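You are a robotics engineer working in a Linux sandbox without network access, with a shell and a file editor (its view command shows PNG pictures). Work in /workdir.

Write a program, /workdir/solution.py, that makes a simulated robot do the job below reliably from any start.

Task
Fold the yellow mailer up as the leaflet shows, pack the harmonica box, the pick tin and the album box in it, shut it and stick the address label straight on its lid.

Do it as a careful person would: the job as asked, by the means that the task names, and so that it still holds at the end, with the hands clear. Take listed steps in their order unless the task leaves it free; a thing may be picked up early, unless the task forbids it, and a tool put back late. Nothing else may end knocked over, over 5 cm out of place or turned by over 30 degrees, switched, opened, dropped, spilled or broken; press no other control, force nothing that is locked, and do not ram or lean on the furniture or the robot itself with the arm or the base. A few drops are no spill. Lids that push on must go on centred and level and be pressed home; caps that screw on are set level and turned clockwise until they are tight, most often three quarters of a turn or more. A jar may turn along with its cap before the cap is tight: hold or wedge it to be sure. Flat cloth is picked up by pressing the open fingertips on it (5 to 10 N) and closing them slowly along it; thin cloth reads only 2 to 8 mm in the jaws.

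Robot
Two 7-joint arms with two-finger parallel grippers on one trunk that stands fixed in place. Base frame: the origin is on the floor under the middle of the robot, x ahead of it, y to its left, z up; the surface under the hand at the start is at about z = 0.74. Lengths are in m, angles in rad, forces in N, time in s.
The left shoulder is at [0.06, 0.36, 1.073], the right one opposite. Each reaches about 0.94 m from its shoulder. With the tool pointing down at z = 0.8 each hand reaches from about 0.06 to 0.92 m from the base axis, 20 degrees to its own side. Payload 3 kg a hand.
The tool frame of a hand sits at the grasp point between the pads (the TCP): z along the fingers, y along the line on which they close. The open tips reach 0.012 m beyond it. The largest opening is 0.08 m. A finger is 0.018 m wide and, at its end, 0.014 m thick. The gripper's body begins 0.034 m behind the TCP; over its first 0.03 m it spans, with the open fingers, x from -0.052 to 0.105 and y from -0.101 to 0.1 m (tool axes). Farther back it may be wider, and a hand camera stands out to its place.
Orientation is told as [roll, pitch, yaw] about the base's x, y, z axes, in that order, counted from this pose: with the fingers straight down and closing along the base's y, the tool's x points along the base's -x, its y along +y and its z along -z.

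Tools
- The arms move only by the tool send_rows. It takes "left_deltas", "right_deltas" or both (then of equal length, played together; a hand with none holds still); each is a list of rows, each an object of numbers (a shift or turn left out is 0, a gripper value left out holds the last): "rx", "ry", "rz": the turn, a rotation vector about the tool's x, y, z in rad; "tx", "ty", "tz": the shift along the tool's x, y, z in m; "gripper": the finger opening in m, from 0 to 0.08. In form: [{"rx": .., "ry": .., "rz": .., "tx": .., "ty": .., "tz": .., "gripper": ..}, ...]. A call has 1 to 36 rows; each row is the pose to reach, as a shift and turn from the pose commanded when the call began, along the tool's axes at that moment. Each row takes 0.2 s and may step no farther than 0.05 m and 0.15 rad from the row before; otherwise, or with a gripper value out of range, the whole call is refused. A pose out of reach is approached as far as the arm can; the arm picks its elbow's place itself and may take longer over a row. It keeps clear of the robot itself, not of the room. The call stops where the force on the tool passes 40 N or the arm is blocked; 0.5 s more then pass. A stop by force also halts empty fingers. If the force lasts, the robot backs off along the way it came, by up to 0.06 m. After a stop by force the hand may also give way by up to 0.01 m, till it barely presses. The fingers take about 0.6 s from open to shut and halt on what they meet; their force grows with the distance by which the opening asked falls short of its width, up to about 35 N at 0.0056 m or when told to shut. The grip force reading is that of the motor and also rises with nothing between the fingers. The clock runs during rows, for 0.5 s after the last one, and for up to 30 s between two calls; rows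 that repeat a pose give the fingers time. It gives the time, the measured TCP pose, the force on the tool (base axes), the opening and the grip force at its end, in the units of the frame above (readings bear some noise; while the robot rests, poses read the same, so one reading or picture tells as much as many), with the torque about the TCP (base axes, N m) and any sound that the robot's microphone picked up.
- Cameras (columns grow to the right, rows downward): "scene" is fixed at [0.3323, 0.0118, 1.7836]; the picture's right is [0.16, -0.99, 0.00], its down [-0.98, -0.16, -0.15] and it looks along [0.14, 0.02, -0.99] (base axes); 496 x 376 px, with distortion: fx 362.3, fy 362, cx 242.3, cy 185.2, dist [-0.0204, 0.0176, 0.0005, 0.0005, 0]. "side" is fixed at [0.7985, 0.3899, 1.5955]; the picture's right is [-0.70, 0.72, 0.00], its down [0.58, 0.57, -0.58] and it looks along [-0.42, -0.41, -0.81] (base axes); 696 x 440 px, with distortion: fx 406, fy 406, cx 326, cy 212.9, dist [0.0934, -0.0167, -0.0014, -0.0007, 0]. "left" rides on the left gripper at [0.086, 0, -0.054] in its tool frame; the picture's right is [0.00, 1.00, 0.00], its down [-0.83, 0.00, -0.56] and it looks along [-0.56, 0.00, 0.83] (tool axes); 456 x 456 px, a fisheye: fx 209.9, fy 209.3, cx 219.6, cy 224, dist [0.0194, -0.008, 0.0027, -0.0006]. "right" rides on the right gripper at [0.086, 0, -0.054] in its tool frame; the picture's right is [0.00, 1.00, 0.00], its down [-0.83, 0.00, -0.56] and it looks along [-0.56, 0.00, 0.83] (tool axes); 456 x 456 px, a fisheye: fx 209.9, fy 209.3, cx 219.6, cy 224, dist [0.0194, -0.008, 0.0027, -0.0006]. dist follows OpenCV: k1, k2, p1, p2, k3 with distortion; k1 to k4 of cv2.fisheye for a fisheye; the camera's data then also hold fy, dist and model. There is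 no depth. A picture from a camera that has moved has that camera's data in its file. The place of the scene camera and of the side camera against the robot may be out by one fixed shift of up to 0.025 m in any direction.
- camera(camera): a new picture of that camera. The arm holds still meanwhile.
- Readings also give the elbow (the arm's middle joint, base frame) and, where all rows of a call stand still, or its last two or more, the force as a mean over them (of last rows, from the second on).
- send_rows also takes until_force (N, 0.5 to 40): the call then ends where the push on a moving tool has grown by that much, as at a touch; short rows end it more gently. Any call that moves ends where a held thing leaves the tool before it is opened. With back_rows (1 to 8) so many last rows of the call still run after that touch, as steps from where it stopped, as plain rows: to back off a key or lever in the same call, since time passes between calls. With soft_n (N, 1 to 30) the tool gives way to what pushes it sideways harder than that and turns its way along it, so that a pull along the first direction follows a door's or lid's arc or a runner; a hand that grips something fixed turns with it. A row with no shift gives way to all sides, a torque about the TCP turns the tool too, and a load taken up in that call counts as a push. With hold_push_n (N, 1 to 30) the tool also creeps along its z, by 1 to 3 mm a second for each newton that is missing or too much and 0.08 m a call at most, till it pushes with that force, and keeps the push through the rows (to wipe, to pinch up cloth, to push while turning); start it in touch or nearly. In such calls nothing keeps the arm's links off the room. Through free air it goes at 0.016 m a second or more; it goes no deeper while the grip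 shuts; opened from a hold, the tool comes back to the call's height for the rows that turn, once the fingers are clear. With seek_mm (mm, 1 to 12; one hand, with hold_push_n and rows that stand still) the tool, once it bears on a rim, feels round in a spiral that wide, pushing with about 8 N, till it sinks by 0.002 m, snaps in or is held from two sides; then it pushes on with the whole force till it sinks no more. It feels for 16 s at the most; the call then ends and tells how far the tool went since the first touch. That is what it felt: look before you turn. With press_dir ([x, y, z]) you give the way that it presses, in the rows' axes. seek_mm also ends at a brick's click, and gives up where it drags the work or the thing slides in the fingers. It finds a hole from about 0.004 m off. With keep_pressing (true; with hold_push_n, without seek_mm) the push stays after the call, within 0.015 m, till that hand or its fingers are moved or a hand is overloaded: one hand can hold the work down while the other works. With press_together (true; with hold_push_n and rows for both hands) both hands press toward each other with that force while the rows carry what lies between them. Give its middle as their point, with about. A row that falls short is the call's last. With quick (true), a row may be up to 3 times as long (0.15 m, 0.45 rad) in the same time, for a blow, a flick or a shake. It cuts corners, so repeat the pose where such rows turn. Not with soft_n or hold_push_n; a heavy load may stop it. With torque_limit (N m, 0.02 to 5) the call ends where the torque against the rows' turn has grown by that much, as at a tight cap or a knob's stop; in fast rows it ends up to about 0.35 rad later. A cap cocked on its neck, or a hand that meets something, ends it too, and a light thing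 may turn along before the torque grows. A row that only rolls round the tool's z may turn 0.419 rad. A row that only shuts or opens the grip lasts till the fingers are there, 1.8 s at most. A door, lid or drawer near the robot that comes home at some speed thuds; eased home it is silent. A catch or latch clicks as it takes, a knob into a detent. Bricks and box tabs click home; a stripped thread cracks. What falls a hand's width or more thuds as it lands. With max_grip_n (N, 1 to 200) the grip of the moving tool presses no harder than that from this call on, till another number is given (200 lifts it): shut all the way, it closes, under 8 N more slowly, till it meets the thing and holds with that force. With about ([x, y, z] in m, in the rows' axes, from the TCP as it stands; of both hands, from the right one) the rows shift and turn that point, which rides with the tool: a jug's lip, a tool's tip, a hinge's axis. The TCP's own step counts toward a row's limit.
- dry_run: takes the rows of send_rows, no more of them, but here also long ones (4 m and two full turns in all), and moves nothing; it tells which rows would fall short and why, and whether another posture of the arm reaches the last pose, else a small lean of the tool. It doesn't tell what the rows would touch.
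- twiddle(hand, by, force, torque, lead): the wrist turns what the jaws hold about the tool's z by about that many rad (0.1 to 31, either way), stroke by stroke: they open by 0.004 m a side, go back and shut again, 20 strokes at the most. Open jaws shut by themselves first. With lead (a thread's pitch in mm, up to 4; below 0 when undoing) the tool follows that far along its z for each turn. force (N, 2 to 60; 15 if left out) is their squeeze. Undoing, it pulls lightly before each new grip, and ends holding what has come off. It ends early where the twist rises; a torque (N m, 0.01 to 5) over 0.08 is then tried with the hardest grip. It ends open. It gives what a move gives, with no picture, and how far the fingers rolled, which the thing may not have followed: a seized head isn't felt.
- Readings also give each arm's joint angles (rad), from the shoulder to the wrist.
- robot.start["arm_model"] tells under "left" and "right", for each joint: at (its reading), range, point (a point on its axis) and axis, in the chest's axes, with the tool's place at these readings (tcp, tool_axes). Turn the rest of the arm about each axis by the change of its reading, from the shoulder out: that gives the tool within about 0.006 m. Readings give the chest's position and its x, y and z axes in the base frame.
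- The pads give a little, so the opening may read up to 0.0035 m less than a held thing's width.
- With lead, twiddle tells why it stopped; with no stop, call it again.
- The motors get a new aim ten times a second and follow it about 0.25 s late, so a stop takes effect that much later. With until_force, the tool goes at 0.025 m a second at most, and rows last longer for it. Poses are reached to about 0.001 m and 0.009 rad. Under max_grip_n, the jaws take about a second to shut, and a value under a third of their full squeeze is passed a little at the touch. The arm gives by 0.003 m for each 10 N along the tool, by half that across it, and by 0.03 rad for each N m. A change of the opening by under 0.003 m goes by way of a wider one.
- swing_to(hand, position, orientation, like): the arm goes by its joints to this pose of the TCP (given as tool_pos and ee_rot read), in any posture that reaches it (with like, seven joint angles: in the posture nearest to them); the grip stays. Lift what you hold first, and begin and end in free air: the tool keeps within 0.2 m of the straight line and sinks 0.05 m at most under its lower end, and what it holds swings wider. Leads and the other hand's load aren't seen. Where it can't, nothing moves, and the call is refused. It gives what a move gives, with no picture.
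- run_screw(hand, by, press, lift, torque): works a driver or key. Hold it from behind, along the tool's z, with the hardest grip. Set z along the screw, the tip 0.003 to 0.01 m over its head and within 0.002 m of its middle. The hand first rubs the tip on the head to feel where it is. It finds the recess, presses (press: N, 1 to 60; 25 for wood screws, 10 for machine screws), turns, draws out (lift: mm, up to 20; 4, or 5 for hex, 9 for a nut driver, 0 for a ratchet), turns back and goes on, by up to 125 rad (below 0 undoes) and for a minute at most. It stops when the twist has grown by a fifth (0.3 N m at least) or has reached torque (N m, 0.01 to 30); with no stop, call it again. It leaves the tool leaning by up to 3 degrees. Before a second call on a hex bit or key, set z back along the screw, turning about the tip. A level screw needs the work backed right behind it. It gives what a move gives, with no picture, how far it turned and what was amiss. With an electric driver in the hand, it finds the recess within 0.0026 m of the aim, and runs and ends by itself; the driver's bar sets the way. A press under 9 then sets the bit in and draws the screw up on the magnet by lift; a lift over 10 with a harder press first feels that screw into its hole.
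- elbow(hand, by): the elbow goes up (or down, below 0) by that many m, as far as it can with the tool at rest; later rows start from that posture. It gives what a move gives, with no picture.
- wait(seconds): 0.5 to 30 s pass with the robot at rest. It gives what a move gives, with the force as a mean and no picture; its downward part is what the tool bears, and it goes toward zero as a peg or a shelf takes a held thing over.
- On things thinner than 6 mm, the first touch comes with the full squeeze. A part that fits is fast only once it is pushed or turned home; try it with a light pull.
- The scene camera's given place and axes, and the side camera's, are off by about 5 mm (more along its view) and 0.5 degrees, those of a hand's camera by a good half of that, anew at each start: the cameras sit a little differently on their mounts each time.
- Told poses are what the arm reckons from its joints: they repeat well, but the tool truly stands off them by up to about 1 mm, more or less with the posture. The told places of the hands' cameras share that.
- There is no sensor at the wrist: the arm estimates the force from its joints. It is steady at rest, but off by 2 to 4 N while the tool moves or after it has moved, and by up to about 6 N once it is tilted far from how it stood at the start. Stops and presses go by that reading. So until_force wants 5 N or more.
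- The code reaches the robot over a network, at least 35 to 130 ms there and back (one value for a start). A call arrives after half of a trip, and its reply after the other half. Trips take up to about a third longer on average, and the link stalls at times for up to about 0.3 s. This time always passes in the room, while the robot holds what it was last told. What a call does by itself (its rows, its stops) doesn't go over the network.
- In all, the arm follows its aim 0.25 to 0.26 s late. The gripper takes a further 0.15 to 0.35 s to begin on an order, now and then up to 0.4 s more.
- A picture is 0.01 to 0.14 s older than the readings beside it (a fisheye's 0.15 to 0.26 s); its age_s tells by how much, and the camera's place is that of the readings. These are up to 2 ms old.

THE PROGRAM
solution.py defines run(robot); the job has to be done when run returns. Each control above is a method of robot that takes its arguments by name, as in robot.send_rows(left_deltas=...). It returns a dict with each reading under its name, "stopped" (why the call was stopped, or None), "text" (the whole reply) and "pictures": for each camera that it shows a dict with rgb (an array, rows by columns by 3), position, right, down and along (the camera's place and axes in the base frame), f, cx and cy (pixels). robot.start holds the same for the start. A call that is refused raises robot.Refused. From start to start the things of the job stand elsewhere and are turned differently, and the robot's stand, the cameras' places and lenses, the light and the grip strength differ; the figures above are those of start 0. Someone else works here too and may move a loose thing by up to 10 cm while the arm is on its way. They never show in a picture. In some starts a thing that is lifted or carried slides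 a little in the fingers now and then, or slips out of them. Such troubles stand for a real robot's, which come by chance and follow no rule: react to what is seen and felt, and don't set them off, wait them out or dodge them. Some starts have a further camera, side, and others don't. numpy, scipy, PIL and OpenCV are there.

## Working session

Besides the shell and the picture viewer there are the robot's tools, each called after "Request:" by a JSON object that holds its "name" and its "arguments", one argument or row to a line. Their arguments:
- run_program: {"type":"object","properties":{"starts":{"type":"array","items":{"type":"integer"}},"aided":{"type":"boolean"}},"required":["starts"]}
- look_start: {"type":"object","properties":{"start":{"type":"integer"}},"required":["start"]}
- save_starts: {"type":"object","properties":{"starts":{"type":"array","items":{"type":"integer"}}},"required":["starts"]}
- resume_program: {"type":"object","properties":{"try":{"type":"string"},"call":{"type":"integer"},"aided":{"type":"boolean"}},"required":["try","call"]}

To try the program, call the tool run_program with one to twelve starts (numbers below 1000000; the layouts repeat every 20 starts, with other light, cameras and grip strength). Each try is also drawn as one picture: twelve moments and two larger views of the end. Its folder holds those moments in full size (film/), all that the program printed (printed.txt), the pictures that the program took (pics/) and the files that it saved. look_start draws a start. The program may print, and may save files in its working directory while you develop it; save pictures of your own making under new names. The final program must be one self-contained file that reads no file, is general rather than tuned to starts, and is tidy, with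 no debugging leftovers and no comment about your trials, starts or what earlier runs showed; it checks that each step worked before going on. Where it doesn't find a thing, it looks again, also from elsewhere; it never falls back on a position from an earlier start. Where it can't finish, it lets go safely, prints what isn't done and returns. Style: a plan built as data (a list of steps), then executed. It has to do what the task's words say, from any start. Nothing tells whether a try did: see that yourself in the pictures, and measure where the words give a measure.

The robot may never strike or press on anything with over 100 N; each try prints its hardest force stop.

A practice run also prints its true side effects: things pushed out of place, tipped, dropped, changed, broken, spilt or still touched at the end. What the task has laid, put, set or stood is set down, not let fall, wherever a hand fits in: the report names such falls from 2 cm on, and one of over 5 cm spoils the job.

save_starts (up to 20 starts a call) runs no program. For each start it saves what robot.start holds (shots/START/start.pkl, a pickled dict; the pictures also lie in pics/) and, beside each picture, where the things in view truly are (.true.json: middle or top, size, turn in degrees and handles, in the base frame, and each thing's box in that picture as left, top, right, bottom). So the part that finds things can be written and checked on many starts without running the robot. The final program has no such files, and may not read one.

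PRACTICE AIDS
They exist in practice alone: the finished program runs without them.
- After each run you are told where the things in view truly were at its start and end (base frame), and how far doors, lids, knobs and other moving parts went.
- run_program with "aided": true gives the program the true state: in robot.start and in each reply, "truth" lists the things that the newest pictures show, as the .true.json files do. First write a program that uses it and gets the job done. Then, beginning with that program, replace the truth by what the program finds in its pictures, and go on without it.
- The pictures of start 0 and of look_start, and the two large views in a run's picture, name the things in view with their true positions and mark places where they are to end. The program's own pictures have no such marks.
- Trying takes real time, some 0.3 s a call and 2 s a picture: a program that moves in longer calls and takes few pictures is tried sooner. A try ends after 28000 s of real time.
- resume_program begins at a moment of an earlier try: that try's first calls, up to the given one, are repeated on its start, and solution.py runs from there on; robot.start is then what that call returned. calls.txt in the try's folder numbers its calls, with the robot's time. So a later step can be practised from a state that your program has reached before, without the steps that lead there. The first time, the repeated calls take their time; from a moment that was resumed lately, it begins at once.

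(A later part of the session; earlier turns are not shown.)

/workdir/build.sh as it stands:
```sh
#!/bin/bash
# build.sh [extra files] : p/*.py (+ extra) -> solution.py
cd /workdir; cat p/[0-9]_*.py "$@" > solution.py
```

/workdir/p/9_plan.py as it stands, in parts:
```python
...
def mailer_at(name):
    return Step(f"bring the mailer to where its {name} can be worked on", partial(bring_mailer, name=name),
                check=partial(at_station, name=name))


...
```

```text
truly, parts that move: yellow mailer right inner wall turns from 90 (shut) to 0 (open) degrees: -0 at the start, -0 to 109.7 on the way, 90.1 at the end; yellow mailer right wall top turns from 90 (shut) to 0 (open) degrees: -0 at the start, -0.7 to 90.5 on the way, 89.3 at the end; yellow mailer right outer wall turns from 90 (shut) to 0 (open) degrees: -0 at the start, -1.5 to 90.4 on the way, 89.6 at the end; yellow mailer right back ear turns from 90 (shut) to 0 (open) degrees: -0 at the start, -7.6 to 146 on the way, 89.5 at the end; yellow mailer right front ear turns from 90 (shut) to 0 (open) degrees: -0 at the start, -49 to 159.9 on the way, 89.5 at the end; yellow mailer left front ear turns from 90 (shut) to 0 (open) degrees: 0 at the start, -49 to 159.3 on the way, 89.5 at the end; yellow mailer left inner wall turns from 90 (shut) to 0 (open) degrees: -0 at the start, -0 to 121.7 on the way, 92.4 at the end; yellow mailer left wall top turns from 90 (shut) to 0 (open) degrees: -0 at the start, -0 to 88.5 on the way, 86.9 at the end
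The mailer is folded, packed, shut and labelled.

start 517: the program ran to its end; ended at 1188 s after 501 calls; force stops 0; side effects: none; picture: runs/040_start517/film.png
truly, at the start (base frame, m): yellow mailer middle [0.448, 0.053, 0.741], turned -112.0 degrees; harmonica box middle [0.428, -0.271, 0.75], turned -15.0 degrees; yellow mailer inside top [0.452, 0.052, 0.743], turned -112.0 degrees; pick tin middle [0.285, -0.248, 0.748], turned 53.0 degrees; album box middle [0.563, -0.213, 0.748], turned 16.0 degrees; address label middle [0.601, 0.265, 0.815], turned -59.0 degrees; yellow mailer left back ear middle [0.574, 0.121, 0.741], turned to 0.0 degrees (shut 90.0, open 0.0); yellow mailer left outer wall middle [0.495, 0.168, 0.741], turned to -0.0 degrees (shut 90.0, open 0.0); yellow mailer left wall top middle [0.51, 0.204, 0.741], turned to 0.0 degrees (shut 90.0, open 0.0); label feeder middle [0.634, 0.285, 0.777], turned -59.0 degrees; yellow mailer left inner wall middle [0.524, 0.24, 0.741], turned to 0.0 degrees (shut 90.0, open 0.0); yellow mailer left lid wing middle [0.656, 0.081, 0.741], turned to 0.0 degrees (shut 90.0, open 0.0); yellow mailer back wall middle [0.534, 0.019, 0.741], turned to -0.0 degrees (shut 90.0, open 0.0); yellow mailer left front ear middle [0.406, 0.189, 0.741], turned to -0.0 degrees (shut 90.0, open 0.0); yellow mailer lid middle [0.618, -0.015, 0.741], turned to -0.0 degrees (shut 90.0, open 0.0); yellow mailer front wall middle [0.364, 0.088, 0.741], turned to 0.0 degrees (shut 90.0, open 0.0)
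truly, at the end (base frame, m): yellow mailer middle [0.447, -0.078, 0.741], turned -180.0 degrees; harmonica box middle [0.447, -0.081, 0.769], turned 0.0 degrees; yellow mailer inside top [0.447, -0.082, 0.743], turned -180.0 degrees; pick tin middle [0.422, -0.076, 0.751], turned 90.0 degrees; album box middle [0.472, -0.077, 0.751], turned 90.0 degrees; address label middle [0.425, -0.077, 0.812], turned -179.0 degrees; yellow mailer right wall top middle [0.362, -0.078, 0.813], turned to 88.6 degrees (shut 90.0, open 0.0); yellow mailer lid middle [0.447, -0.081, 0.81], turned to 93.5 degrees (shut 90.0, open 0.0); yellow mailer front wall middle [0.447, -0.021, 0.777], turned to 90.3 degrees (shut 90.0, open 0.0); yellow mailer tuck flap middle [0.447, -0.025, 0.776], turned to 85.9 degrees (shut 90.0, open 0.0); yellow mailer right front ear middle [0.362, -0.047, 0.775], turned to 89.5 degrees (shut 90.0, open 0.0); yellow mailer left wall top middle [0.532, -0.077, 0.813], turned to 86.7 degrees (shut 90.0, open 0.0); yellow mailer right lid wing middle [0.373, -0.083, 0.784], turned to 96.9 degrees (shut 90.0, open 0.0); yellow mailer right inner wall middle [0.366, -0.078, 0.778], turned to 90.8 degrees (shut 90.0, open 0.0); yellow mailer right outer wall middle [0.358, -0.078, 0.777], turned to 89.6 degrees (shut 90.0, open 0.0); yellow mailer back wall middle [0.447, -0.135, 0.777], turned to 88.9 degrees (shut 90.0, open 0.0)
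truly, parts that move: yellow mailer left back ear turns from 90 (shut) to 0 (open) degrees: 0 at the start, -8.6 to 145.3 on the way, 89.5 at the end; yellow mailer left outer wall turns from 90 (shut) to 0 (open) degrees: -0 at the start, -0 to 90.4 on the way, 89.6 at the end; yellow mailer left wall top turns from 90 (shut) to 0 (open) degrees: 0 at the start, 0 to 88.2 on the way, 86.7 at the end; yellow mailer left inner wall turns from 90 (shut) to 0 (open) degrees: 0 at the start, 0 to 121.4 on the way, 92.6 at the end; yellow mailer left lid wing turns from 90 (shut) to 0 (open) degrees: 0 at the start, 0 to 165.5 on the way, 96.5 at the end; yellow mailer back wall turns from 90 (shut) to 0 (open) degrees: -0 at the start, -0 to 140.4 on the way, 88.9 at the end; yellow mailer left front ear turns from 90 (shut) to 0 (open) degrees: -0 at the start, -55 to 159.1 on the way, 89.5 at the end; yellow mailer lid turns from 90 (shut) to 0 (open) degrees: -0 at the start, -87.4 to 93.7 on the way, 93.5 at the end
The mailer is folded, packed, shut and labelled.
```

```bash
cd /workdir && ./build.sh; cp -r p bak_040; for d in runs/040_*; do echo == ${d: -3} $(grep '!!' $d/log.txt | grep -v "is folded\|Not done" | sed 's/stopped in row//; s/the force on the tool//; s/(the readings.*//; s/; the commanded.*//; s/bring the mailer to where its//' | cut -c5-100 | head -5); done; grep -v '!!' runs/040_start509/log.txt | head -8 | cut -c1-160;  grep -A22 "== .*roll the left" runs/040_start519/log.txt | head -22 | cut -c1-160
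```

```text
== 500
== 501 110 raise the front wall: 8 (right hand): passed its limit at 40 N 365 pack the pick tin: the pick tin is not in the jaws
== 502 52 make room: the album box is not in the jaws
== 503 233 roll the left side wall: 6 (left hand): passed its limit at 40 N 400 pack the album box: the album box is not in the jaws
== 504 98 walls can be worked on: 17 (left hand): passed its limit at 40 N
== 505
== 508 79 walls can be worked on: 19 (left hand): passed its limit at 40 N
== 509 41 make room: 3 (right hand): the held thing left the tool 57 make room: 5 (right hand): changed by as much as was asked 73 make room: 6 (right hand): changed by as much as was asked 89 make room: 5 (right hand): changed by as much as was asked 105 make room: 6 (right hand): changed by as much as was asked
== 510 97 raise the front wall: 4 (right hand): passed its limit at 40 N
== 514 91 walls can be worked on: 19 (left hand): passed its limit at 40 N 258 roll the left side wall: 22 (left hand): passed its limit at 40 N
== 517
== 519 273 roll the left side wall: 4 (left hand): passed its limit at 40 N 732 Could not roll the left side wall: 8 tries to roll the left side wall failed
== 1 find the things t=1
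  look 30 x=471 y=91 yaw=-97 | sup 0.97 
  stations {'walls': (452, -4, 180), 'sides': (480, -68, -90), 'lid': (468, -40, 180)} label [639, 313, -70]
== 30 make room t=51
    41 clear_the_way:1390 F 2 2 stopped in row 3 (right hand): the held thing left the tool; the commanded pose is now the measured one  
  look 49  | sup 0.97 
== 49 make room t=80
    57 pick_up:1356 F 1 2 stopped in row 5 (right hand): the force on the tool changed by as much as was asked; the commanded pose now l  
== 237 roll the left side wall t=570
    261 press:1200 F 30 1   
    262 press:1200 F 31 3   
    273 press:1200 F 2 2 stopped in row 4 (left hand): the force on the tool passed its limit at 40 N (the readings are from after the  click, click 
  !! 273 roll the left side wall: stopped in row 4 (left hand): the force on the tool passed its limit at 40 N (the readings are from after the stop); the comma
  look 283 back=88 lo=90 lt=80 li=99 lfe=90 lbe=90 | sup 0.93 lt-22 li+28 lfe+5
== 283 roll the left side wall t=688
    304 press:1200 F 30 4   
    318 press:1200 F 31 2   
    332 press:1200 F 31 3   
  look 347 lt=86 li=94 | sup 0.94 y-2 lt-33 li+39 lfe+5
== 347 roll the left side wall t=862
    382 press:1200 F 32 5   
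    396 press:1200 F 32 3   
  look 411 y=-127 | sup 0.95 lt-33 li+39 lfe+5
== 411 roll the left side wall t=1035
    432 press:1200 F 31 4   
    446 press:1200 F 32 2   
    460 press:1200 F 31 3   
  look 475  | sup 0.94 lt-33 li+39 lfe+5 lbe-5
== 475 roll the left side wall t=1207
    524 press:1200 F 30 3   
```

```bash
cd /workdir; sed -n '/^class Frame/,/^[a-zA-Z]* *=\|^class [^F]/p' p/1_geom.py | head -48; python3 kc.py 0 2>&1 | tail -4; grep -n "def pose\|def play\|def swing\|class " kc.py
```

```text
class Frame:
    """A level frame on the table. In a mirrored one, a motion serves the other side."""

    def __init__(self, x, y, yaw, mirrored=False):
        self.x, self.y, self.yaw, self.mirrored = x, y, yaw, mirrored
        self.origin = np.array([x, y, 0.0])
        self.axes = rz(yaw) @ FLIP_X if mirrored else rz(yaw)

    @classmethod
    def of(cls, state):
        return cls(state["x"], state["y"], state["yaw"])

    def mirror(self, mirrored=True):
        return Frame(self.x, self.y, self.yaw, mirrored)

    def world(self, points):
        return np.asarray(points, float) @ self.axes.T + self.origin

    def local(self, points):
        return (np.asarray(points, float) - self.origin) @ self.axes

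    def __call__(self, point, axes, at=TIP, opening=None):
        """The pose that puts the tool's point `at` on a point of this frame."""
        flip = FLIP_Y if self.mirrored else np.eye(3)
        return Pose(self.world(point - axes @ np.array(at, float)), self.axes @ axes @ flip, opening)

    def near(self, other, distance, angle, period=360):
        return np.linalg.norm(self.origin - other.origin) < distance and abs(wrap(self.yaw - other.yaw, period)) < angle

    def toward(self, goal, part, pivot=(0, 0, 0)):
        """The frame part of the way to goal, with the pivot on a straight line."""
        yaw = self.yaw + part * wrap(goal.yaw - self.yaw)
        point = (1 - part) * self.world(pivot) + part * goal.world(pivot)
        return Frame(*(point - rz(yaw) @ pivot)[:2], yaw, self.mirrored)


# ---------------------------------------------------------------- shapes

def rectangle(x0, x1, y0, y1):
    return [(x0, y0), (x1, y0), (x1, y1), (x0, y1)]


def symmetric(half):
    """An outline from its half at positive x."""
    return half + [(-x, y) for x, y in reversed(half)]


class Plate:
  File "/workdir/kc.py", line 37, in record
    if not n.check(job): r.step=n.name[:9]; n.act(job); look({})
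           ~~~~~~~^^^^^
TypeError: 'NoneType' object is not callable
5:class Fake:
6:    class Refused(Exception): pass
24:    def swing_to(s,hand,position,orientation,like):
```

```bash
cd /workdir && wc -l p/*.py solution.py && cat p/7_pack.py
```

```text
   233 p/1_geom.py
   280 p/2_see.py
   189 p/3_arms.py
   109 p/4_room.py
   112 p/5_job.py
   394 p/6_fold.py
   130 p/7_pack.py
   115 p/8_label.py
   106 p/9_plan.py
  1668 solution.py
  3336 total

# ---------------------------------------------------------------- the things to pack

LOW = 45


def grasp_pose(hand, frame, height, opening=None):
    """The jaws across an item that lies in this frame, whichever way round suits the wrist."""
    return min((frame((0, 0, height), down(azimuth), opening=opening) for azimuth in (0, 180)),
               key=lambda pose: abs(wrist_roll(hand, pose)))


def hand_for(frame, liked):
    """The liked hand if it reaches down to this spot, else the one that does better."""
    return min((liked, OTHER[liked]), key=lambda hand: max(abs(reach(hand, frame.origin) - 530), 240))


def holding(arms, hand, name):
    return abs(arms.pose(hand).opening - ITEMS[name].width + 1) < 4.5


def pick_up(job, name, hand, depth):
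    """Look at an item from close above, grip it so deep and lift it over its like."""
    arms, item = job.arms, ITEMS[name]
    job.stand_alone(hand, Frame.of(job.items[name]).origin)
    for _ in range(3):
        place = Frame.of(job.items[name])
        outward = within_reach(hand, place.origin, 320, 760) - place.origin[:2]
        arms.travel({hand: shifted(grasp_pose(hand, place, 85, 75), (*outward, 0))})
        arms.wait(0.5)
        found = find_item([job.view(hand)], name, job.table)
        need(found, f"the {name} is not where it was")
        job.items[name] = found
        if Frame.of(found).near(place, 15, 15, period=180):
            break
    azimuth = np.degrees(np.arctan2(*arms.aim[hand].axes[1::-1, 0]))
    place = Frame(found["x"], found["y"], azimuth + wrap(found["yaw"] - azimuth, 180))
    arms.move({hand: place((0, 0, item.height + 14), down(0), opening=item.width + 14)}, 20, hold=1)
    arms.move({hand: place((0, 0, item.height - depth), down(0))}, 5, until_force=12)
    arms.grip(hand, 0)
    need(holding(arms, hand, name), f"the {name} is not in the jaws")
    arms.move({hand: shifted(at_height(arms.aim[hand], LOW), (*(outward / 4), 0))}, 12)


def in_the_way(job):
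    """The ground that the work needs, and the items that lie on it."""
    route = blank_route(job.box, job.stations["walls"]) if job.fold("front") < 45 else []
    taken = work_ground(job.stations) | ground(BLANK + NOTCHES, route, 15)
    core = cv2.erode(np.uint8(taken), np.ones((3, 3)))
    return taken, [name for name in reversed(ITEMS) if core[item_ground({name: job.items[name]}, 0)].sum() > 6]


def way_is_clear(job):
    for name in filter(job.has_left, ITEMS):
        need(job.find_again(name), f"the {name} is not to be seen")
    return not in_the_way(job)[1]


def clear_the_way(job):
    """Put aside each item that is in the way; to change hands, it is set down on the blank."""
    arms = job.arms
    taken, names = in_the_way(job)
    for name in names:
        item = ITEMS[name]
        others = {other: state for other, state in job.items.items() if other != name}
        spot = parking_place(name, job.table, taken, job.obstacles, others, job.stations["sides"])
        first = hand_for(Frame.of(job.items[name]), hand_for(spot, RIGHT))
        last = hand_for(spot, first)
        for hand, goal, floor in [(first, job.box, 3)] * (first != last) + [(last, spot, 0)]:
            on_blank = (item_ground({name: job.items[name]}, 0) & ground(BLANK, [job.box])).sum() * CELL ** 2
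            lifted = 3 * min(1, 2 * on_blank / (item.length * item.width))
            pick_up(job, name, hand, item.height - 4 - lifted)
            arms.travel({hand: grasp_pose(hand, goal, LOW)}, 25)
            need(holding(arms, hand, name), f"the {name} slipped out")
            arms.move({hand: at_height(arms.aim[hand], floor + 15)}, 10)
            arms.set_down(hand, floor + 5)
            arms.grip(hand, item.width + 14)
            job.items[name] = {"x": goal.x, "y": goal.y, "yaw": goal.yaw}
            arms.rise()


def hand_fits(job, name):
    """Whether the hand can come down on an item without meeting the mailer."""
    x, y, _ = job.box.local(Frame.of(job.items[name]).origin)
    return abs(x) > 205 or not -180 < y < 310


def draw_mailer_away(job, name):
    x, y, _ = job.box.local(Frame.of(job.items[name]).origin)
    shift = min((x - np.copysign(220, x), 0, 0), (0, y + 195, 0), (0, y - 325, 0), key=np.linalg.norm)
    carry_mailer(job, Frame(*job.box.world(shift)[:2], job.box.yaw))


# Where each item goes: x, the hand camera's azimuth, the hand's tilt, the fingertips' height and the grip's depth.
BERTHS = {"pick tin": (25, -90, 0, 29.5, 6), "album box": (-25, -90, 0, 29.5, 6), "harmonica box": (0, 0, 13, 40, 8)}


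def pack(job, name):
    """Bring an item in from the side, low over the table, and set it as deep as the hand fits."""
    arms = job.arms
    place = Frame.of(job.items[name])
    side = np.sign(job.box.local(place.origin)[0])
    hand = hand_for(place, RIGHT if side > 0 else LEFT)
    x, azimuth, tilt, height, depth = BERTHS[name]
    axes = rx(tilt) @ down(azimuth if hand == RIGHT else 180 - azimuth)

    def above(x, z):
        return job.box((x, 1 - (z - height) * np.tan(np.radians(tilt)), z), axes)

    pick_up(job, name, hand, depth)
    arms.travel({hand: job.box((side * 230, -15, LOW), axes)}, 25)
    need(holding(arms, hand, name), f"the {name} slipped out")
    arms.move({hand: [above(side * 170, 105), above(x, 105)]}, 20)
    need(holding(arms, hand, name), f"the {name} slipped out")
    job.stowed.add(name)
    arms.move({hand: above(x, height)}, 8)
    arms.grip(hand, ITEMS[name].width + 6)
    arms.move({hand: above(x, 120)}, 20)


def packed(job, name):
    """Whether the item shows inside the mailer, after it was let into it or is nowhere else to be seen."""
    if name not in job.stowed and (not job.has_left(name) or job.find_again(name)):
        return False
    inside = ground([rectangle(-70, 70, -45, 45)], [job.box])
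    if from_above(job.views, ITEMS[name].colour, 25)[inside].sum() < 8 and job.find_again(name):
        job.stowed.discard(name)
        return False
    return True
```

```bash
cd /workdir && cat p/6_fold.py
```

```text
# ---------------------------------------------------------------- folding
# A crease springs back by about a third, so each is folded well beyond square and held there.

SET_TIME = 5
FRONT_HINGE, BACK_HINGE = np.array([0, -56.5, 1.5]), np.array([0, 56.5, 1.5])
SIDE_FINGER = (0, 47, 12)
TABS = 2


def slide_blank(job, goal):
    """Slide and turn the flat blank with a shut fingertip in each of two opposite notches."""
    arms, route, levels = job.arms, blank_route(job.box, goal), dict.fromkeys(HANDS, 0)

    def stretch(notch):
        """As much of the route as keeps the left hand's notch on the left and within its reach."""
        return list(takewhile(lambda frame: (frame.axes @ notch)[1] > 56 and reach(LEFT, frame.world(notch)) < 775, route))

    def merit(notch, azimuths):
        bodies = ground(HAND, [Frame(*job.box.world(SIDE[hand] * notch)[:2], azimuths[hand]) for hand in HANDS], 12)
        return min(len(stretch(notch)), 7), -(bodies & job.obstacles).sum(), len(stretch(notch))

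    def finger(frame, hand, gap=1.0, height=1.4):
        axes = down(azimuths[hand] - frame.yaw)
        spot = (137, 58) + np.abs(axes[:2, :2]) @ (8.5, 13.5) + gap
        return frame((*(SIDE[hand] * np.sign(notch[:2]) * spot), levels[hand] + height), axes)

    notch, azimuths = max(((np.array([x, y, 0]), {LEFT: azimuth, RIGHT: 180}) for azimuth in (180, 220, 140)
                           for x in (148, -148) for y in (71, -71)), key=lambda choice: merit(*choice))
    frames = stretch(notch)
    need(frames, "the blank is out of reach")
    arms.travel({hand: finger(frames[0], hand, 9, 8) for hand in HANDS})
    arms.move({hand: finger(frames[0], hand, 9, -1.5) for hand in HANDS}, 0.5)
    levels.update({hand: arms.lag(hand)[2] - 1.5 for hand in HANDS})
    need(max(levels.values()) < 2, "a fingertip stands on the blank")
    arms.move({hand: [finger(frames[0], hand, 9), finger(frames[0], hand)] for hand in HANDS}, 3)
    job.carried_to = frames[-1]
    arms.move({hand: [finger(frame, hand) for frame in frames] for hand in HANDS}, 9)
    arms.move({hand: [finger(frames[-1], hand, 7), finger(frames[-1], hand, 7, 20)] for hand in HANDS}, 8)


def raise_front_wall(job):
    """Hold the base down, pick the wall's edge up by friction, get a finger under it and fold it over."""
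    arms, box = job.arms, job.box

    def holder(height, y=48):
        return box((0, y, height), rx(-22) @ down(90), (8, 0, 12), 70)

    def picker(y, z, roll=0):
        return box((-25, y, z), rz(-5) @ ry(roll) @ down(-90), (-8.5, 25, 12), 40)

    def lifter(y, z, depth=0, tilt=0, roll=9):
        return box((25, y, z), rz(3) @ rx(tilt) @ ry(roll) @ down(-90), (-8.5, -25, 12 - depth))

    def under(angle, depth, tilt, roll, push):
        c, s = cos_sin(angle)
        return lifter(edge + 71 * (1 - c) + push, 1.5 + 71 * s, depth, tilt, roll)

    arms.travel({RIGHT: holder(30), LEFT: picker(-134, 27)})
    arms.move({RIGHT: holder(8), LEFT: picker(-134, 5)}, 8)
    arms.move({RIGHT: holder(-1.8), LEFT: picker(-134, -1.5)}, 1)
    level = arms.lag(LEFT)[2] - 1.2
    arms.move({LEFT: [picker(-134, level), picker(-128, level), picker(-124, level)],
               RIGHT: [holder(-2), holder(-3), holder(-3, 46)]}, 1.2)
    edge = -124 + (arms.lag(LEFT) @ box.axes)[1]
    arms.move({LEFT: [picker(edge + 3, level), picker(edge + 4, level + 9.5, 9)]}, 2)
    arms.move({LEFT: lifter(edge + 4, level + 1.6)}, 2, 2.9)
    arms.move({LEFT: [under(10, 9, 8, 9, 3), under(16, 11, 18, 9, 2), under(25, 14, 25, 9, 0)]}, 3)
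    arms.move({LEFT: [under(40, 18, 25, 5, -1), under(60, 20, 25, 0, -1)]
               + [on_front(box, angle) for angle in (80, 100, 115, 131)]}, 6)
    arms.wait(SET_TIME)
    arms.move({LEFT: [on_front(box, angle) for angle in (110, 85, 60)] + [box((0, -150, 150), down(-90))]}, 15)


def on_front(box, angle, tilt=27, height=56, x=0):
    """Fingertips on the outside of the front wall."""
    return box(FRONT_HINGE + rx(-angle) @ (x, -height, -1.5), rx(tilt) @ down(-90), (-8.5, 0, 12))


def break_back_crease(job):
    """Hold the back wall flat and swing the base up by the front wall, so that this crease gives and no other."""
    arms, box = job.arms, job.box

    def pinch(base=0, lean=14):
        return box(BACK_HINGE + rx(-base) @ (0, -113, 0) + rx(lean) @ (25, 0, 50), rx(lean) @ down(0), TCP)

    def holder(y, z):
        return box((0, y, z), rx(-50) @ down(-90), (-8, 0, 12), 70)

    arms.travel({LEFT: box((25, -85, 150), rx(14) @ down(0), TCP, 60), RIGHT: holder(190, 150)})
    arms.move({LEFT: pinch(), RIGHT: holder(88, 10)}, 25)
    arms.pinch_card(LEFT, "front wall")
    arms.move({RIGHT: holder(88, -3)}, 2)
    arms.move({LEFT: [pinch(angle) for angle in np.linspace(0, 72, 8)]}, 8)
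    arms.wait(4)
    arms.move({LEFT: [pinch(angle) for angle in (60, 48, 35)]}, 10)
    arms.move({RIGHT: [holder(88, 30), holder(130, 130), holder(200, 220)]}, 15)
    arms.move({LEFT: [pinch(24), pinch(12), pinch(), pinch(0, 0), pinch(0, -15), pinch(0, -33)]}, 10)
    arms.wait(4)
    arms.move({LEFT: [pinch(0, -15), pinch(0, 0), pinch()]}, 10)
    arms.grip(LEFT, 60)


def hold_side_chain(arms, box, hand, other_goal):
    """Press the near side wall flat on the table, while the other hand gets ready."""
    def holder(height):
        return box((172, 0, height), ry(22) @ down(0), (8, 0, 12), 76)
    arms.travel({hand: holder(35), OTHER[hand]: other_goal})
    arms.move({hand: holder(10)}, 9)
    arms.move({hand: holder(-3)}, 2)


def raise_back_wall(job):
    """Get under the lid's end, lift it upright and fold the back wall over."""
    arms, box = job.arms, job.box

    def behind(angle, height, tilt):
        corner = 8.5 * np.clip((180 - tilt - angle) / 10, -1, 1)
        return box(BACK_HINGE + rx(angle) @ (45, height, -1.5), rx(-tilt) @ down(-90), (corner, 0, 12))

    hold_side_chain(arms, box, LEFT, behind(35, 310, 60))
    arms.move({RIGHT: [behind(15, 290, 70), behind(13, 240, 72)]}, 25)
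    arms.move({RIGHT: [behind(25, 205, 75), behind(42, 172, 78), behind(60, 170, 78), behind(78, 170, 78),
                       behind(84, 64, 75), behind(100, 65, 57)]}, 15)
    arms.move({RIGHT: [behind(*spot, 45) for spot in np.linspace((112, 67), (146, 53), 4)]}, 6)
    arms.wait(SET_TIME + 1)
    arms.move({RIGHT: [behind(120, 60, 50), behind(100, 60, 60), behind(82, 66, 75), behind(76, 190, 78),
                       behind(62, 290, 40)]}, 15)


def square_front_wall(job):
    """Fold the front wall nearly flat on the base, so that it comes to rest upright."""
    arms, box = job.arms, job.box
    push = partial(on_front, box, height=62, x=-35)
    ready = box((-35, -150, 130), down(-90))
    hold_side_chain(arms, box, RIGHT, ready)
    arms.move({LEFT: push(45, height=72)}, 25)
    arms.move({LEFT: [push(angle, height=58) for angle in (60, 80, 100, 120)] + [push(135, 20)]}, 8)
    arms.move({LEFT: [push(145, 15), push(160, 15)]}, 1.2)
    arms.wait(SET_TIME + 1)
    arms.move({LEFT: [push(angle, 20) for angle in (140, 120, 100, 80, 65)] + [ready]}, 8)


def front_corner(box, lift=0, lean=0):
    """A pinch on the left end of the front wall."""
    return box(FRONT_HINGE + rx(lean) @ (-66, 0, 56.5) + (0, 0, lift), rx(lean) @ ry(-22) @ down(180), TCP)


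def take_front_corner(arms, box, hand):
    arms.travel({hand: front_corner(box, 60)._replace(opening=60)})
    arms.move({hand: front_corner(box)}, 20)
    arms.pinch_card(hand, "front wall")


def front_middle(box, lift=0, y=0):
    """A pinch on the front wall that keeps the hand between the lid's wings."""
    return box(FRONT_HINGE + (-30, y, 50 + lift), down(180), TCP)


def take_front_middle(job):
    arms, box, y = job.arms, job.box, -62 * cos_sin(job.fold("front"))[0]
    arms.travel({LEFT: front_middle(box, 66, -80)._replace(opening=44)})
    arms.move({LEFT: [front_middle(box, 46, y), front_middle(box, 0, y)]}, 20)
    arms.move({LEFT: front_middle(box)._replace(opening=20)}, 8)
    arms.pinch_card(LEFT, "front wall")


def leave_front_middle(arms, box):
    arms.grip(LEFT, 40)
    arms.move({LEFT: [front_middle(box, 45), front_middle(box, 66, -100)]}, 20)


def carry_mailer(job, goal):
    arms = job.arms
    job.stand_aside(RIGHT)
    take_front_middle(job)
    job.carried_to = goal
    arms.move({LEFT: [front_middle(frame, 3) for frame in frames_between(job.box, goal)]}, 16)
    arms.move({LEFT: front_middle(goal)}, 1.5)
    leave_front_middle(arms, goal)


def bring_mailer(job, name):
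    """Move the mailer to a station: slid while it is flat, carried by its front wall later."""
    move = slide_blank if job.fold("front") < 45 else carry_mailer
    move(job, job.stations[name])


def fold_ears(job, hand):
    """Fold in both ears on this hand's side while the other hand holds the front wall."""
    arms, box, holder = job.arms, job.box.mirror(hand == LEFT), OTHER[hand]

    def on_front_ear(angle, z=53):
        return box(rz(angle) @ (40, -11, z) + (85, -56.5, 0), down(-90), SIDE_FINGER, 80)

    def from_side(x, near, far, z=16):
        return box((x, (near + far) / 2, z), ry(55) @ down(180), opening=far - near)

    take_front_corner(arms, box, holder)
    arms.travel({hand: on_front_ear(-50, 100)})
    arms.move({hand: on_front_ear(-50)}, 20)
    arms.move({hand: [on_front_ear(angle) for angle in np.linspace(-25, 158, 9)]}, 8)
    arms.wait(SET_TIME)
    arms.move({hand: [on_front_ear(133), on_front_ear(108), on_front_ear(83), on_front_ear(83, 100)]}, 10)
    arms.move({hand: [box((210, 0, 150), ry(20) @ down(225)), from_side(195, -2, 72, 80), from_side(155, -2, 72, 20)]})
    arms.move({hand: [from_side(x, -2, far) for x, far in ((133, 72), (133, 58), (131, 44), (122, 28), (109, 22), (87, 22))]}, 5)
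    arms.move({hand: [from_side(85, 22, 22)] * 3 + [from_side(64, 23, 23), from_side(64, 35, 35)]}, 5)
    arms.wait(SET_TIME)
    arms.move({hand: [from_side(64, 23, 23), from_side(105, 23, 23), from_side(195, 23, 23, 80)]}, 10)
    arms.move({hand: box((250, 0, 200), ry(20) @ down(225)), holder: front_corner(box, lean=-1.5)})
    arms.grip(holder, 50)


def on_flap(box, back, lid=0, flap=0, out=0, tip=0, pivot=0):
    """A pinch on the flap at these fold angles, with the mailer tipped about a line at x = pivot."""
    point = BACK_HINGE + rx(back) @ ((-52 - pivot, 71, 0) + rx(lid) @ ((0, 109.5, 0) + rx(flap) @ (0, 49.5 + out, 0)))
    axes = ry(-tip) @ rx(back + lid + flap - 90) @ ry(-17) @ down(180)
    return box(ry(-tip) @ point + (pivot, 0, 0), axes, TCP)


def take_flap(job, box, hand):
    """Put the open jaws over the flap, wherever it leans, and shut them while righting it."""
    angles, upright = [job.fold(name) for name in ("back", "lid", "flap")], on_flap(box, 85)
    job.arms.travel({hand: Pose(on_flap(box, *angles, out=50).point, upright.axes, 76)})
    job.arms.move({hand: Pose(on_flap(box, *angles).point, upright.axes)}, 15)
    job.arms.move({hand: upright._replace(opening=14)}, 10)
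    job.arms.pinch_card(hand, "flap")


def raise_side(job, box, hand):
    """Tip the mailer by its flap to get under the side wall, raise the wall and lean its free end inward."""
    arms, holder = job.arms, OTHER[hand]
    pivot, full_tip = (-89.5, 27) if job.fold(f"{holder} outer") > 30 else (-236, 19)

    def tipped(part):
        return on_flap(box, 82, 1, 1, tip=part * full_tip, pivot=pivot)

    def outer_face(x, z, tilt, opening=0):
        return box((x, -12, z), ry(tilt) @ down(-90), (0, opening / 2 + 14, 12), opening)

    def under(part, angle, radius, tilt):
        x, _, z = ry(-part * full_tip) @ (ry(-angle) @ (radius, 0, 0) + (88 - pivot, 0, 0))
        return outer_face(x + pivot, z, tilt)

    arms.travel({hand: outer_face(250, 190, 30)})
    arms.move({holder: [tipped(0), tipped(0.5), tipped(1)],
               hand: [outer_face(250, 180, 35), outer_face(260, 160, 50), under(1, -9, 185, 72)]}, 20)
    arms.move({hand: under(1, -9, 130, 72)}, 15)
    lowering = ((1, 0, 130, 72), (0.75, 12, 130, 68), (0.5, 26, 128, 60), (0.25, 42, 126, 50), (0, 58, 124, 40))
    arms.move({holder: [tipped(row[0]) for row in lowering], hand: [under(*row) for row in lowering]}, 8, 4.6)
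    need(arms.pinches_card(holder) and arms.lag(holder)[2] < 3, "the flap has slid in the jaws")
    arms.move({hand: [under(0, 75, 120, 30), under(0, 92, 116, 20)]}, 10)
    # With the back wall leaning, its ear lifts the wall top so that the tabs pass over the base.
    arms.move({holder: on_flap(box, 78)}, 5)
    arms.move({hand: [outer_face(68, 112, 20), outer_face(52, 110, 20, 76)]}, 6)


def roll_side(job, hand):
    """Raise this hand's side wall, roll it over the ears and press its tabs home with the palm."""
    arms, box, holder = job.arms, job.box.mirror(hand == LEFT), OTHER[hand]

    def astride(x, z, tilt, opening):
        return box((x, -12, z), ry(tilt) @ down(-90), (0, -opening / 2, 12), opening)

    def over(x, z, opening=None):
        return box((x, -12, z), down(-90), opening=opening)

    def close():
        """Jaws that lean inward lift the inner wall's tabs as they shut."""
        arms.move({hand: [astride(91, 40, 0, 30), astride(91, 42, -10, 28), astride(91, 41, -7, 12)]}, 3, 3.4, hold=5)
        arms.move({hand: over(84.5, 37, 8)}, 3, 3.4, hold=15)
        return arms.pose(hand).opening < 11.5

    def press(heights):
        """Press harder and harder till the tabs click."""
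        for height in takewhile(lambda _: arms.clicks < TABS, heights):
            arms.move({hand: over(84, height)}, 0.7, hold=5)
            if arms.lag(hand)[2] > 13.5:
                return

    take_flap(job, box, holder)
    arms.clicks = 0
    if job.fold(f"{hand} outer") < 44:
        raise_side(job, box, hand)
        arms.move({hand: astride(118, 58, 35, 74)}, 3, 3.4)
    else:
        arms.travel({hand: astride(260, 60, 50, 60)})
        arms.move({hand: astride(127, 48, 50, 60), holder: on_flap(box, 78)}, 8)
        arms.move({hand: astride(100, 55, 45, 64)}, 3, 3.4)
    arms.move({hand: [astride(92, 58, 35, 45), astride(91, 50, 15, 36)]}, 3, 3.4)
    need(any(close() for _ in range(5)), "the side wall does not close")
    arms.move({hand: over(74, 37, 34)}, 5, hold=2)
    arms.move({holder: on_flap(box, 89, 1.3, 1.3)}, 5)
    for _ in range(3):
        arms.move({hand: over(84, 33, 12)}, 3)
        width = arms.grip(hand, 0, hold=8, max_grip_n=7)
        need(width > 7, "the side wall is not in the jaws")
        if width < 11.5:
            press((27, 24, 21, 19, 17.5, 16, 14.5))
        arms.move({hand: over(84, 31, 22)}, hold=5, max_grip_n=200)
        arms.move({hand: over(84, 17)}, 1, hold=8)
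        arms.move({hand: over(84, 33)}, 3)
        if arms.clicks:
            job.latched.add(hand)
            break
        close()
    arms.grip(hand, 30)
    arms.move({holder: on_flap(box, 87)}, 5)
    arms.move({hand: [over(84, 95), box((215, -40, 170), down(-90))]}, 20)
    arms.grip(holder, 60)


def fold_wing(job, hand):
    """Fold in the lid's wing on this hand's side while the other hand holds the flap."""
    arms, box, holder = job.arms, job.box.mirror(hand == LEFT), OTHER[hand]
    axes = ry(25) @ down(-90)

    def on_wing(angle, radius=48):
        return box(rz(-angle) @ (radius, 11, 142) + (77, 61, 0), axes, SIDE_FINGER)

    clear = box((200, -10, 175), axes, SIDE_FINGER, 80)
    take_flap(job, box, holder)
    arms.travel({hand: clear})
    arms.move({hand: [on_wing(-25, 100), on_wing(-20, 52)], holder: on_flap(box, 88)})
    arms.move({hand: [on_wing(*spot) for spot in np.linspace((0, 52), (166, 44), 8)]}, 7)
    arms.wait(SET_TIME)
    arms.move({hand: [on_wing(141), on_wing(116), on_wing(86), clear]}, 10)
    arms.grip(holder, 60)


def bend_lid_back(job):
    """Lay the lid back out of the hands' way, which also creases the flap."""
    arms, box, mirrored = job.arms, job.box, job.box.mirror()
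    take_front_middle(job)
    take_flap(job, mirrored, RIGHT)
    arms.move({RIGHT: [on_flap(mirrored, 88, 2 - angle, angle) for angle in np.linspace(10, 95, 8)]}, 6)
    arms.wait(SET_TIME)
    arms.move({RIGHT: [on_flap(mirrored, 88, 2 - angle, angle) for angle in (80, 66, 52)]}, 8)
    arms.grip(RIGHT, 50)
    leave_front_middle(arms, box)


LID_HINGE = BACK_HINGE + (0, 0, 71)


def raise_lid(job):
    """Push the lid upright from behind while the front wall is held."""
    arms, box = job.arms, job.box.mirror()

    def behind(angle, height, tilt):
        return box(LID_HINGE + (0, 2, 0) + rx(angle) @ (0, 1.5, height), rx(-tilt) @ down(180), (0, -54, 12), 80)

    take_front_middle(job)
    arms.travel({RIGHT: box((0, 260, 220), rx(-30) @ down(180))})
    arms.move({RIGHT: behind(-68, 122, 52)})
    arms.move({RIGHT: [behind(angle, 98, 62) for angle in (-55, -40, -25, -10, 3)]}, 6)
    arms.wait(4)
    arms.move({RIGHT: box((0, 190, 140), rx(-50) @ down(180))}, 8)
    leave_front_middle(arms, job.box)


def shut_lid(job):
    """Steer the flap in behind the front wall, with the other hand as a backstop, and press the lid down."""
    arms, box = job.arms, job.box.mirror()

    def backstop(angle, low=17):
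        """One finger on the back wall, the other on the lid."""
        c, s = cos_sin(angle)
        along = np.sqrt(80 ** 2 - (low * s) ** 2) - low * c
        tilt = np.degrees(np.arctan2(along * c + low, along * s))
        return box(LID_HINGE + (0, 2, 1 - low), rx(-tilt) @ down(180), (0, 40, 12), 80)

    def on_lid(angle):
        return box(LID_HINGE + rx(angle) @ (0, 1.5, 86), rx(-2) @ down(180), (0, -47, 12), 80)

    def steer(lid, flap, tilt, along=38, off=0):
        corner = 8.5 * np.clip((90 + tilt - lid - flap) / 10, -1, 1)
        point = LID_HINGE + rx(lid) @ ((0, 0, 109.5) + rx(flap) @ (0, 1.5 + off, along + 8.5 + corner))
        return box(point, rx(tilt) @ down(-90), (corner, 0, 12), 50)

    lid, flap = job.fold("lid"), job.fold("flap")
    arms.travel({RIGHT: box((0, 190, 140), rx(-50) @ down(180), opening=80), LEFT: steer(lid, flap, 0, 53, 22)})
    arms.move({RIGHT: box((0, 110, 70), rx(-58) @ down(180), (0, 40, 12))})
    arms.move({LEFT: [steer(lid, flap, 0), steer(10, 60, 0), steer(24, 72, 5), steer(34, 86, 15)]}, 6)
    arms.move({RIGHT: backstop(34)}, 6)
    arms.move({LEFT: [steer(40, 102, 25), steer(46, 116, 32)], RIGHT: [backstop(40), backstop(46)]}, 3)
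    arms.move({LEFT: [steer(54, 116, 35), steer(60, 116, 35), steer(60, 114, 35, off=3)],
               RIGHT: [backstop(54), backstop(61), backstop(70)]}, 3)
    arms.move({LEFT: [steer(60, 114, 35, 36, 28), box((0, -200, 170), down(-90))]}, 10)
    arms.move({RIGHT: [backstop(78, 14), on_lid(90)]}, 2)
    arms.move({RIGHT: on_lid(93)}, 1)
    arms.wait(SET_TIME + 1)
    arms.move({RIGHT: box((0, 15, 110), down(180))}, 5)
```

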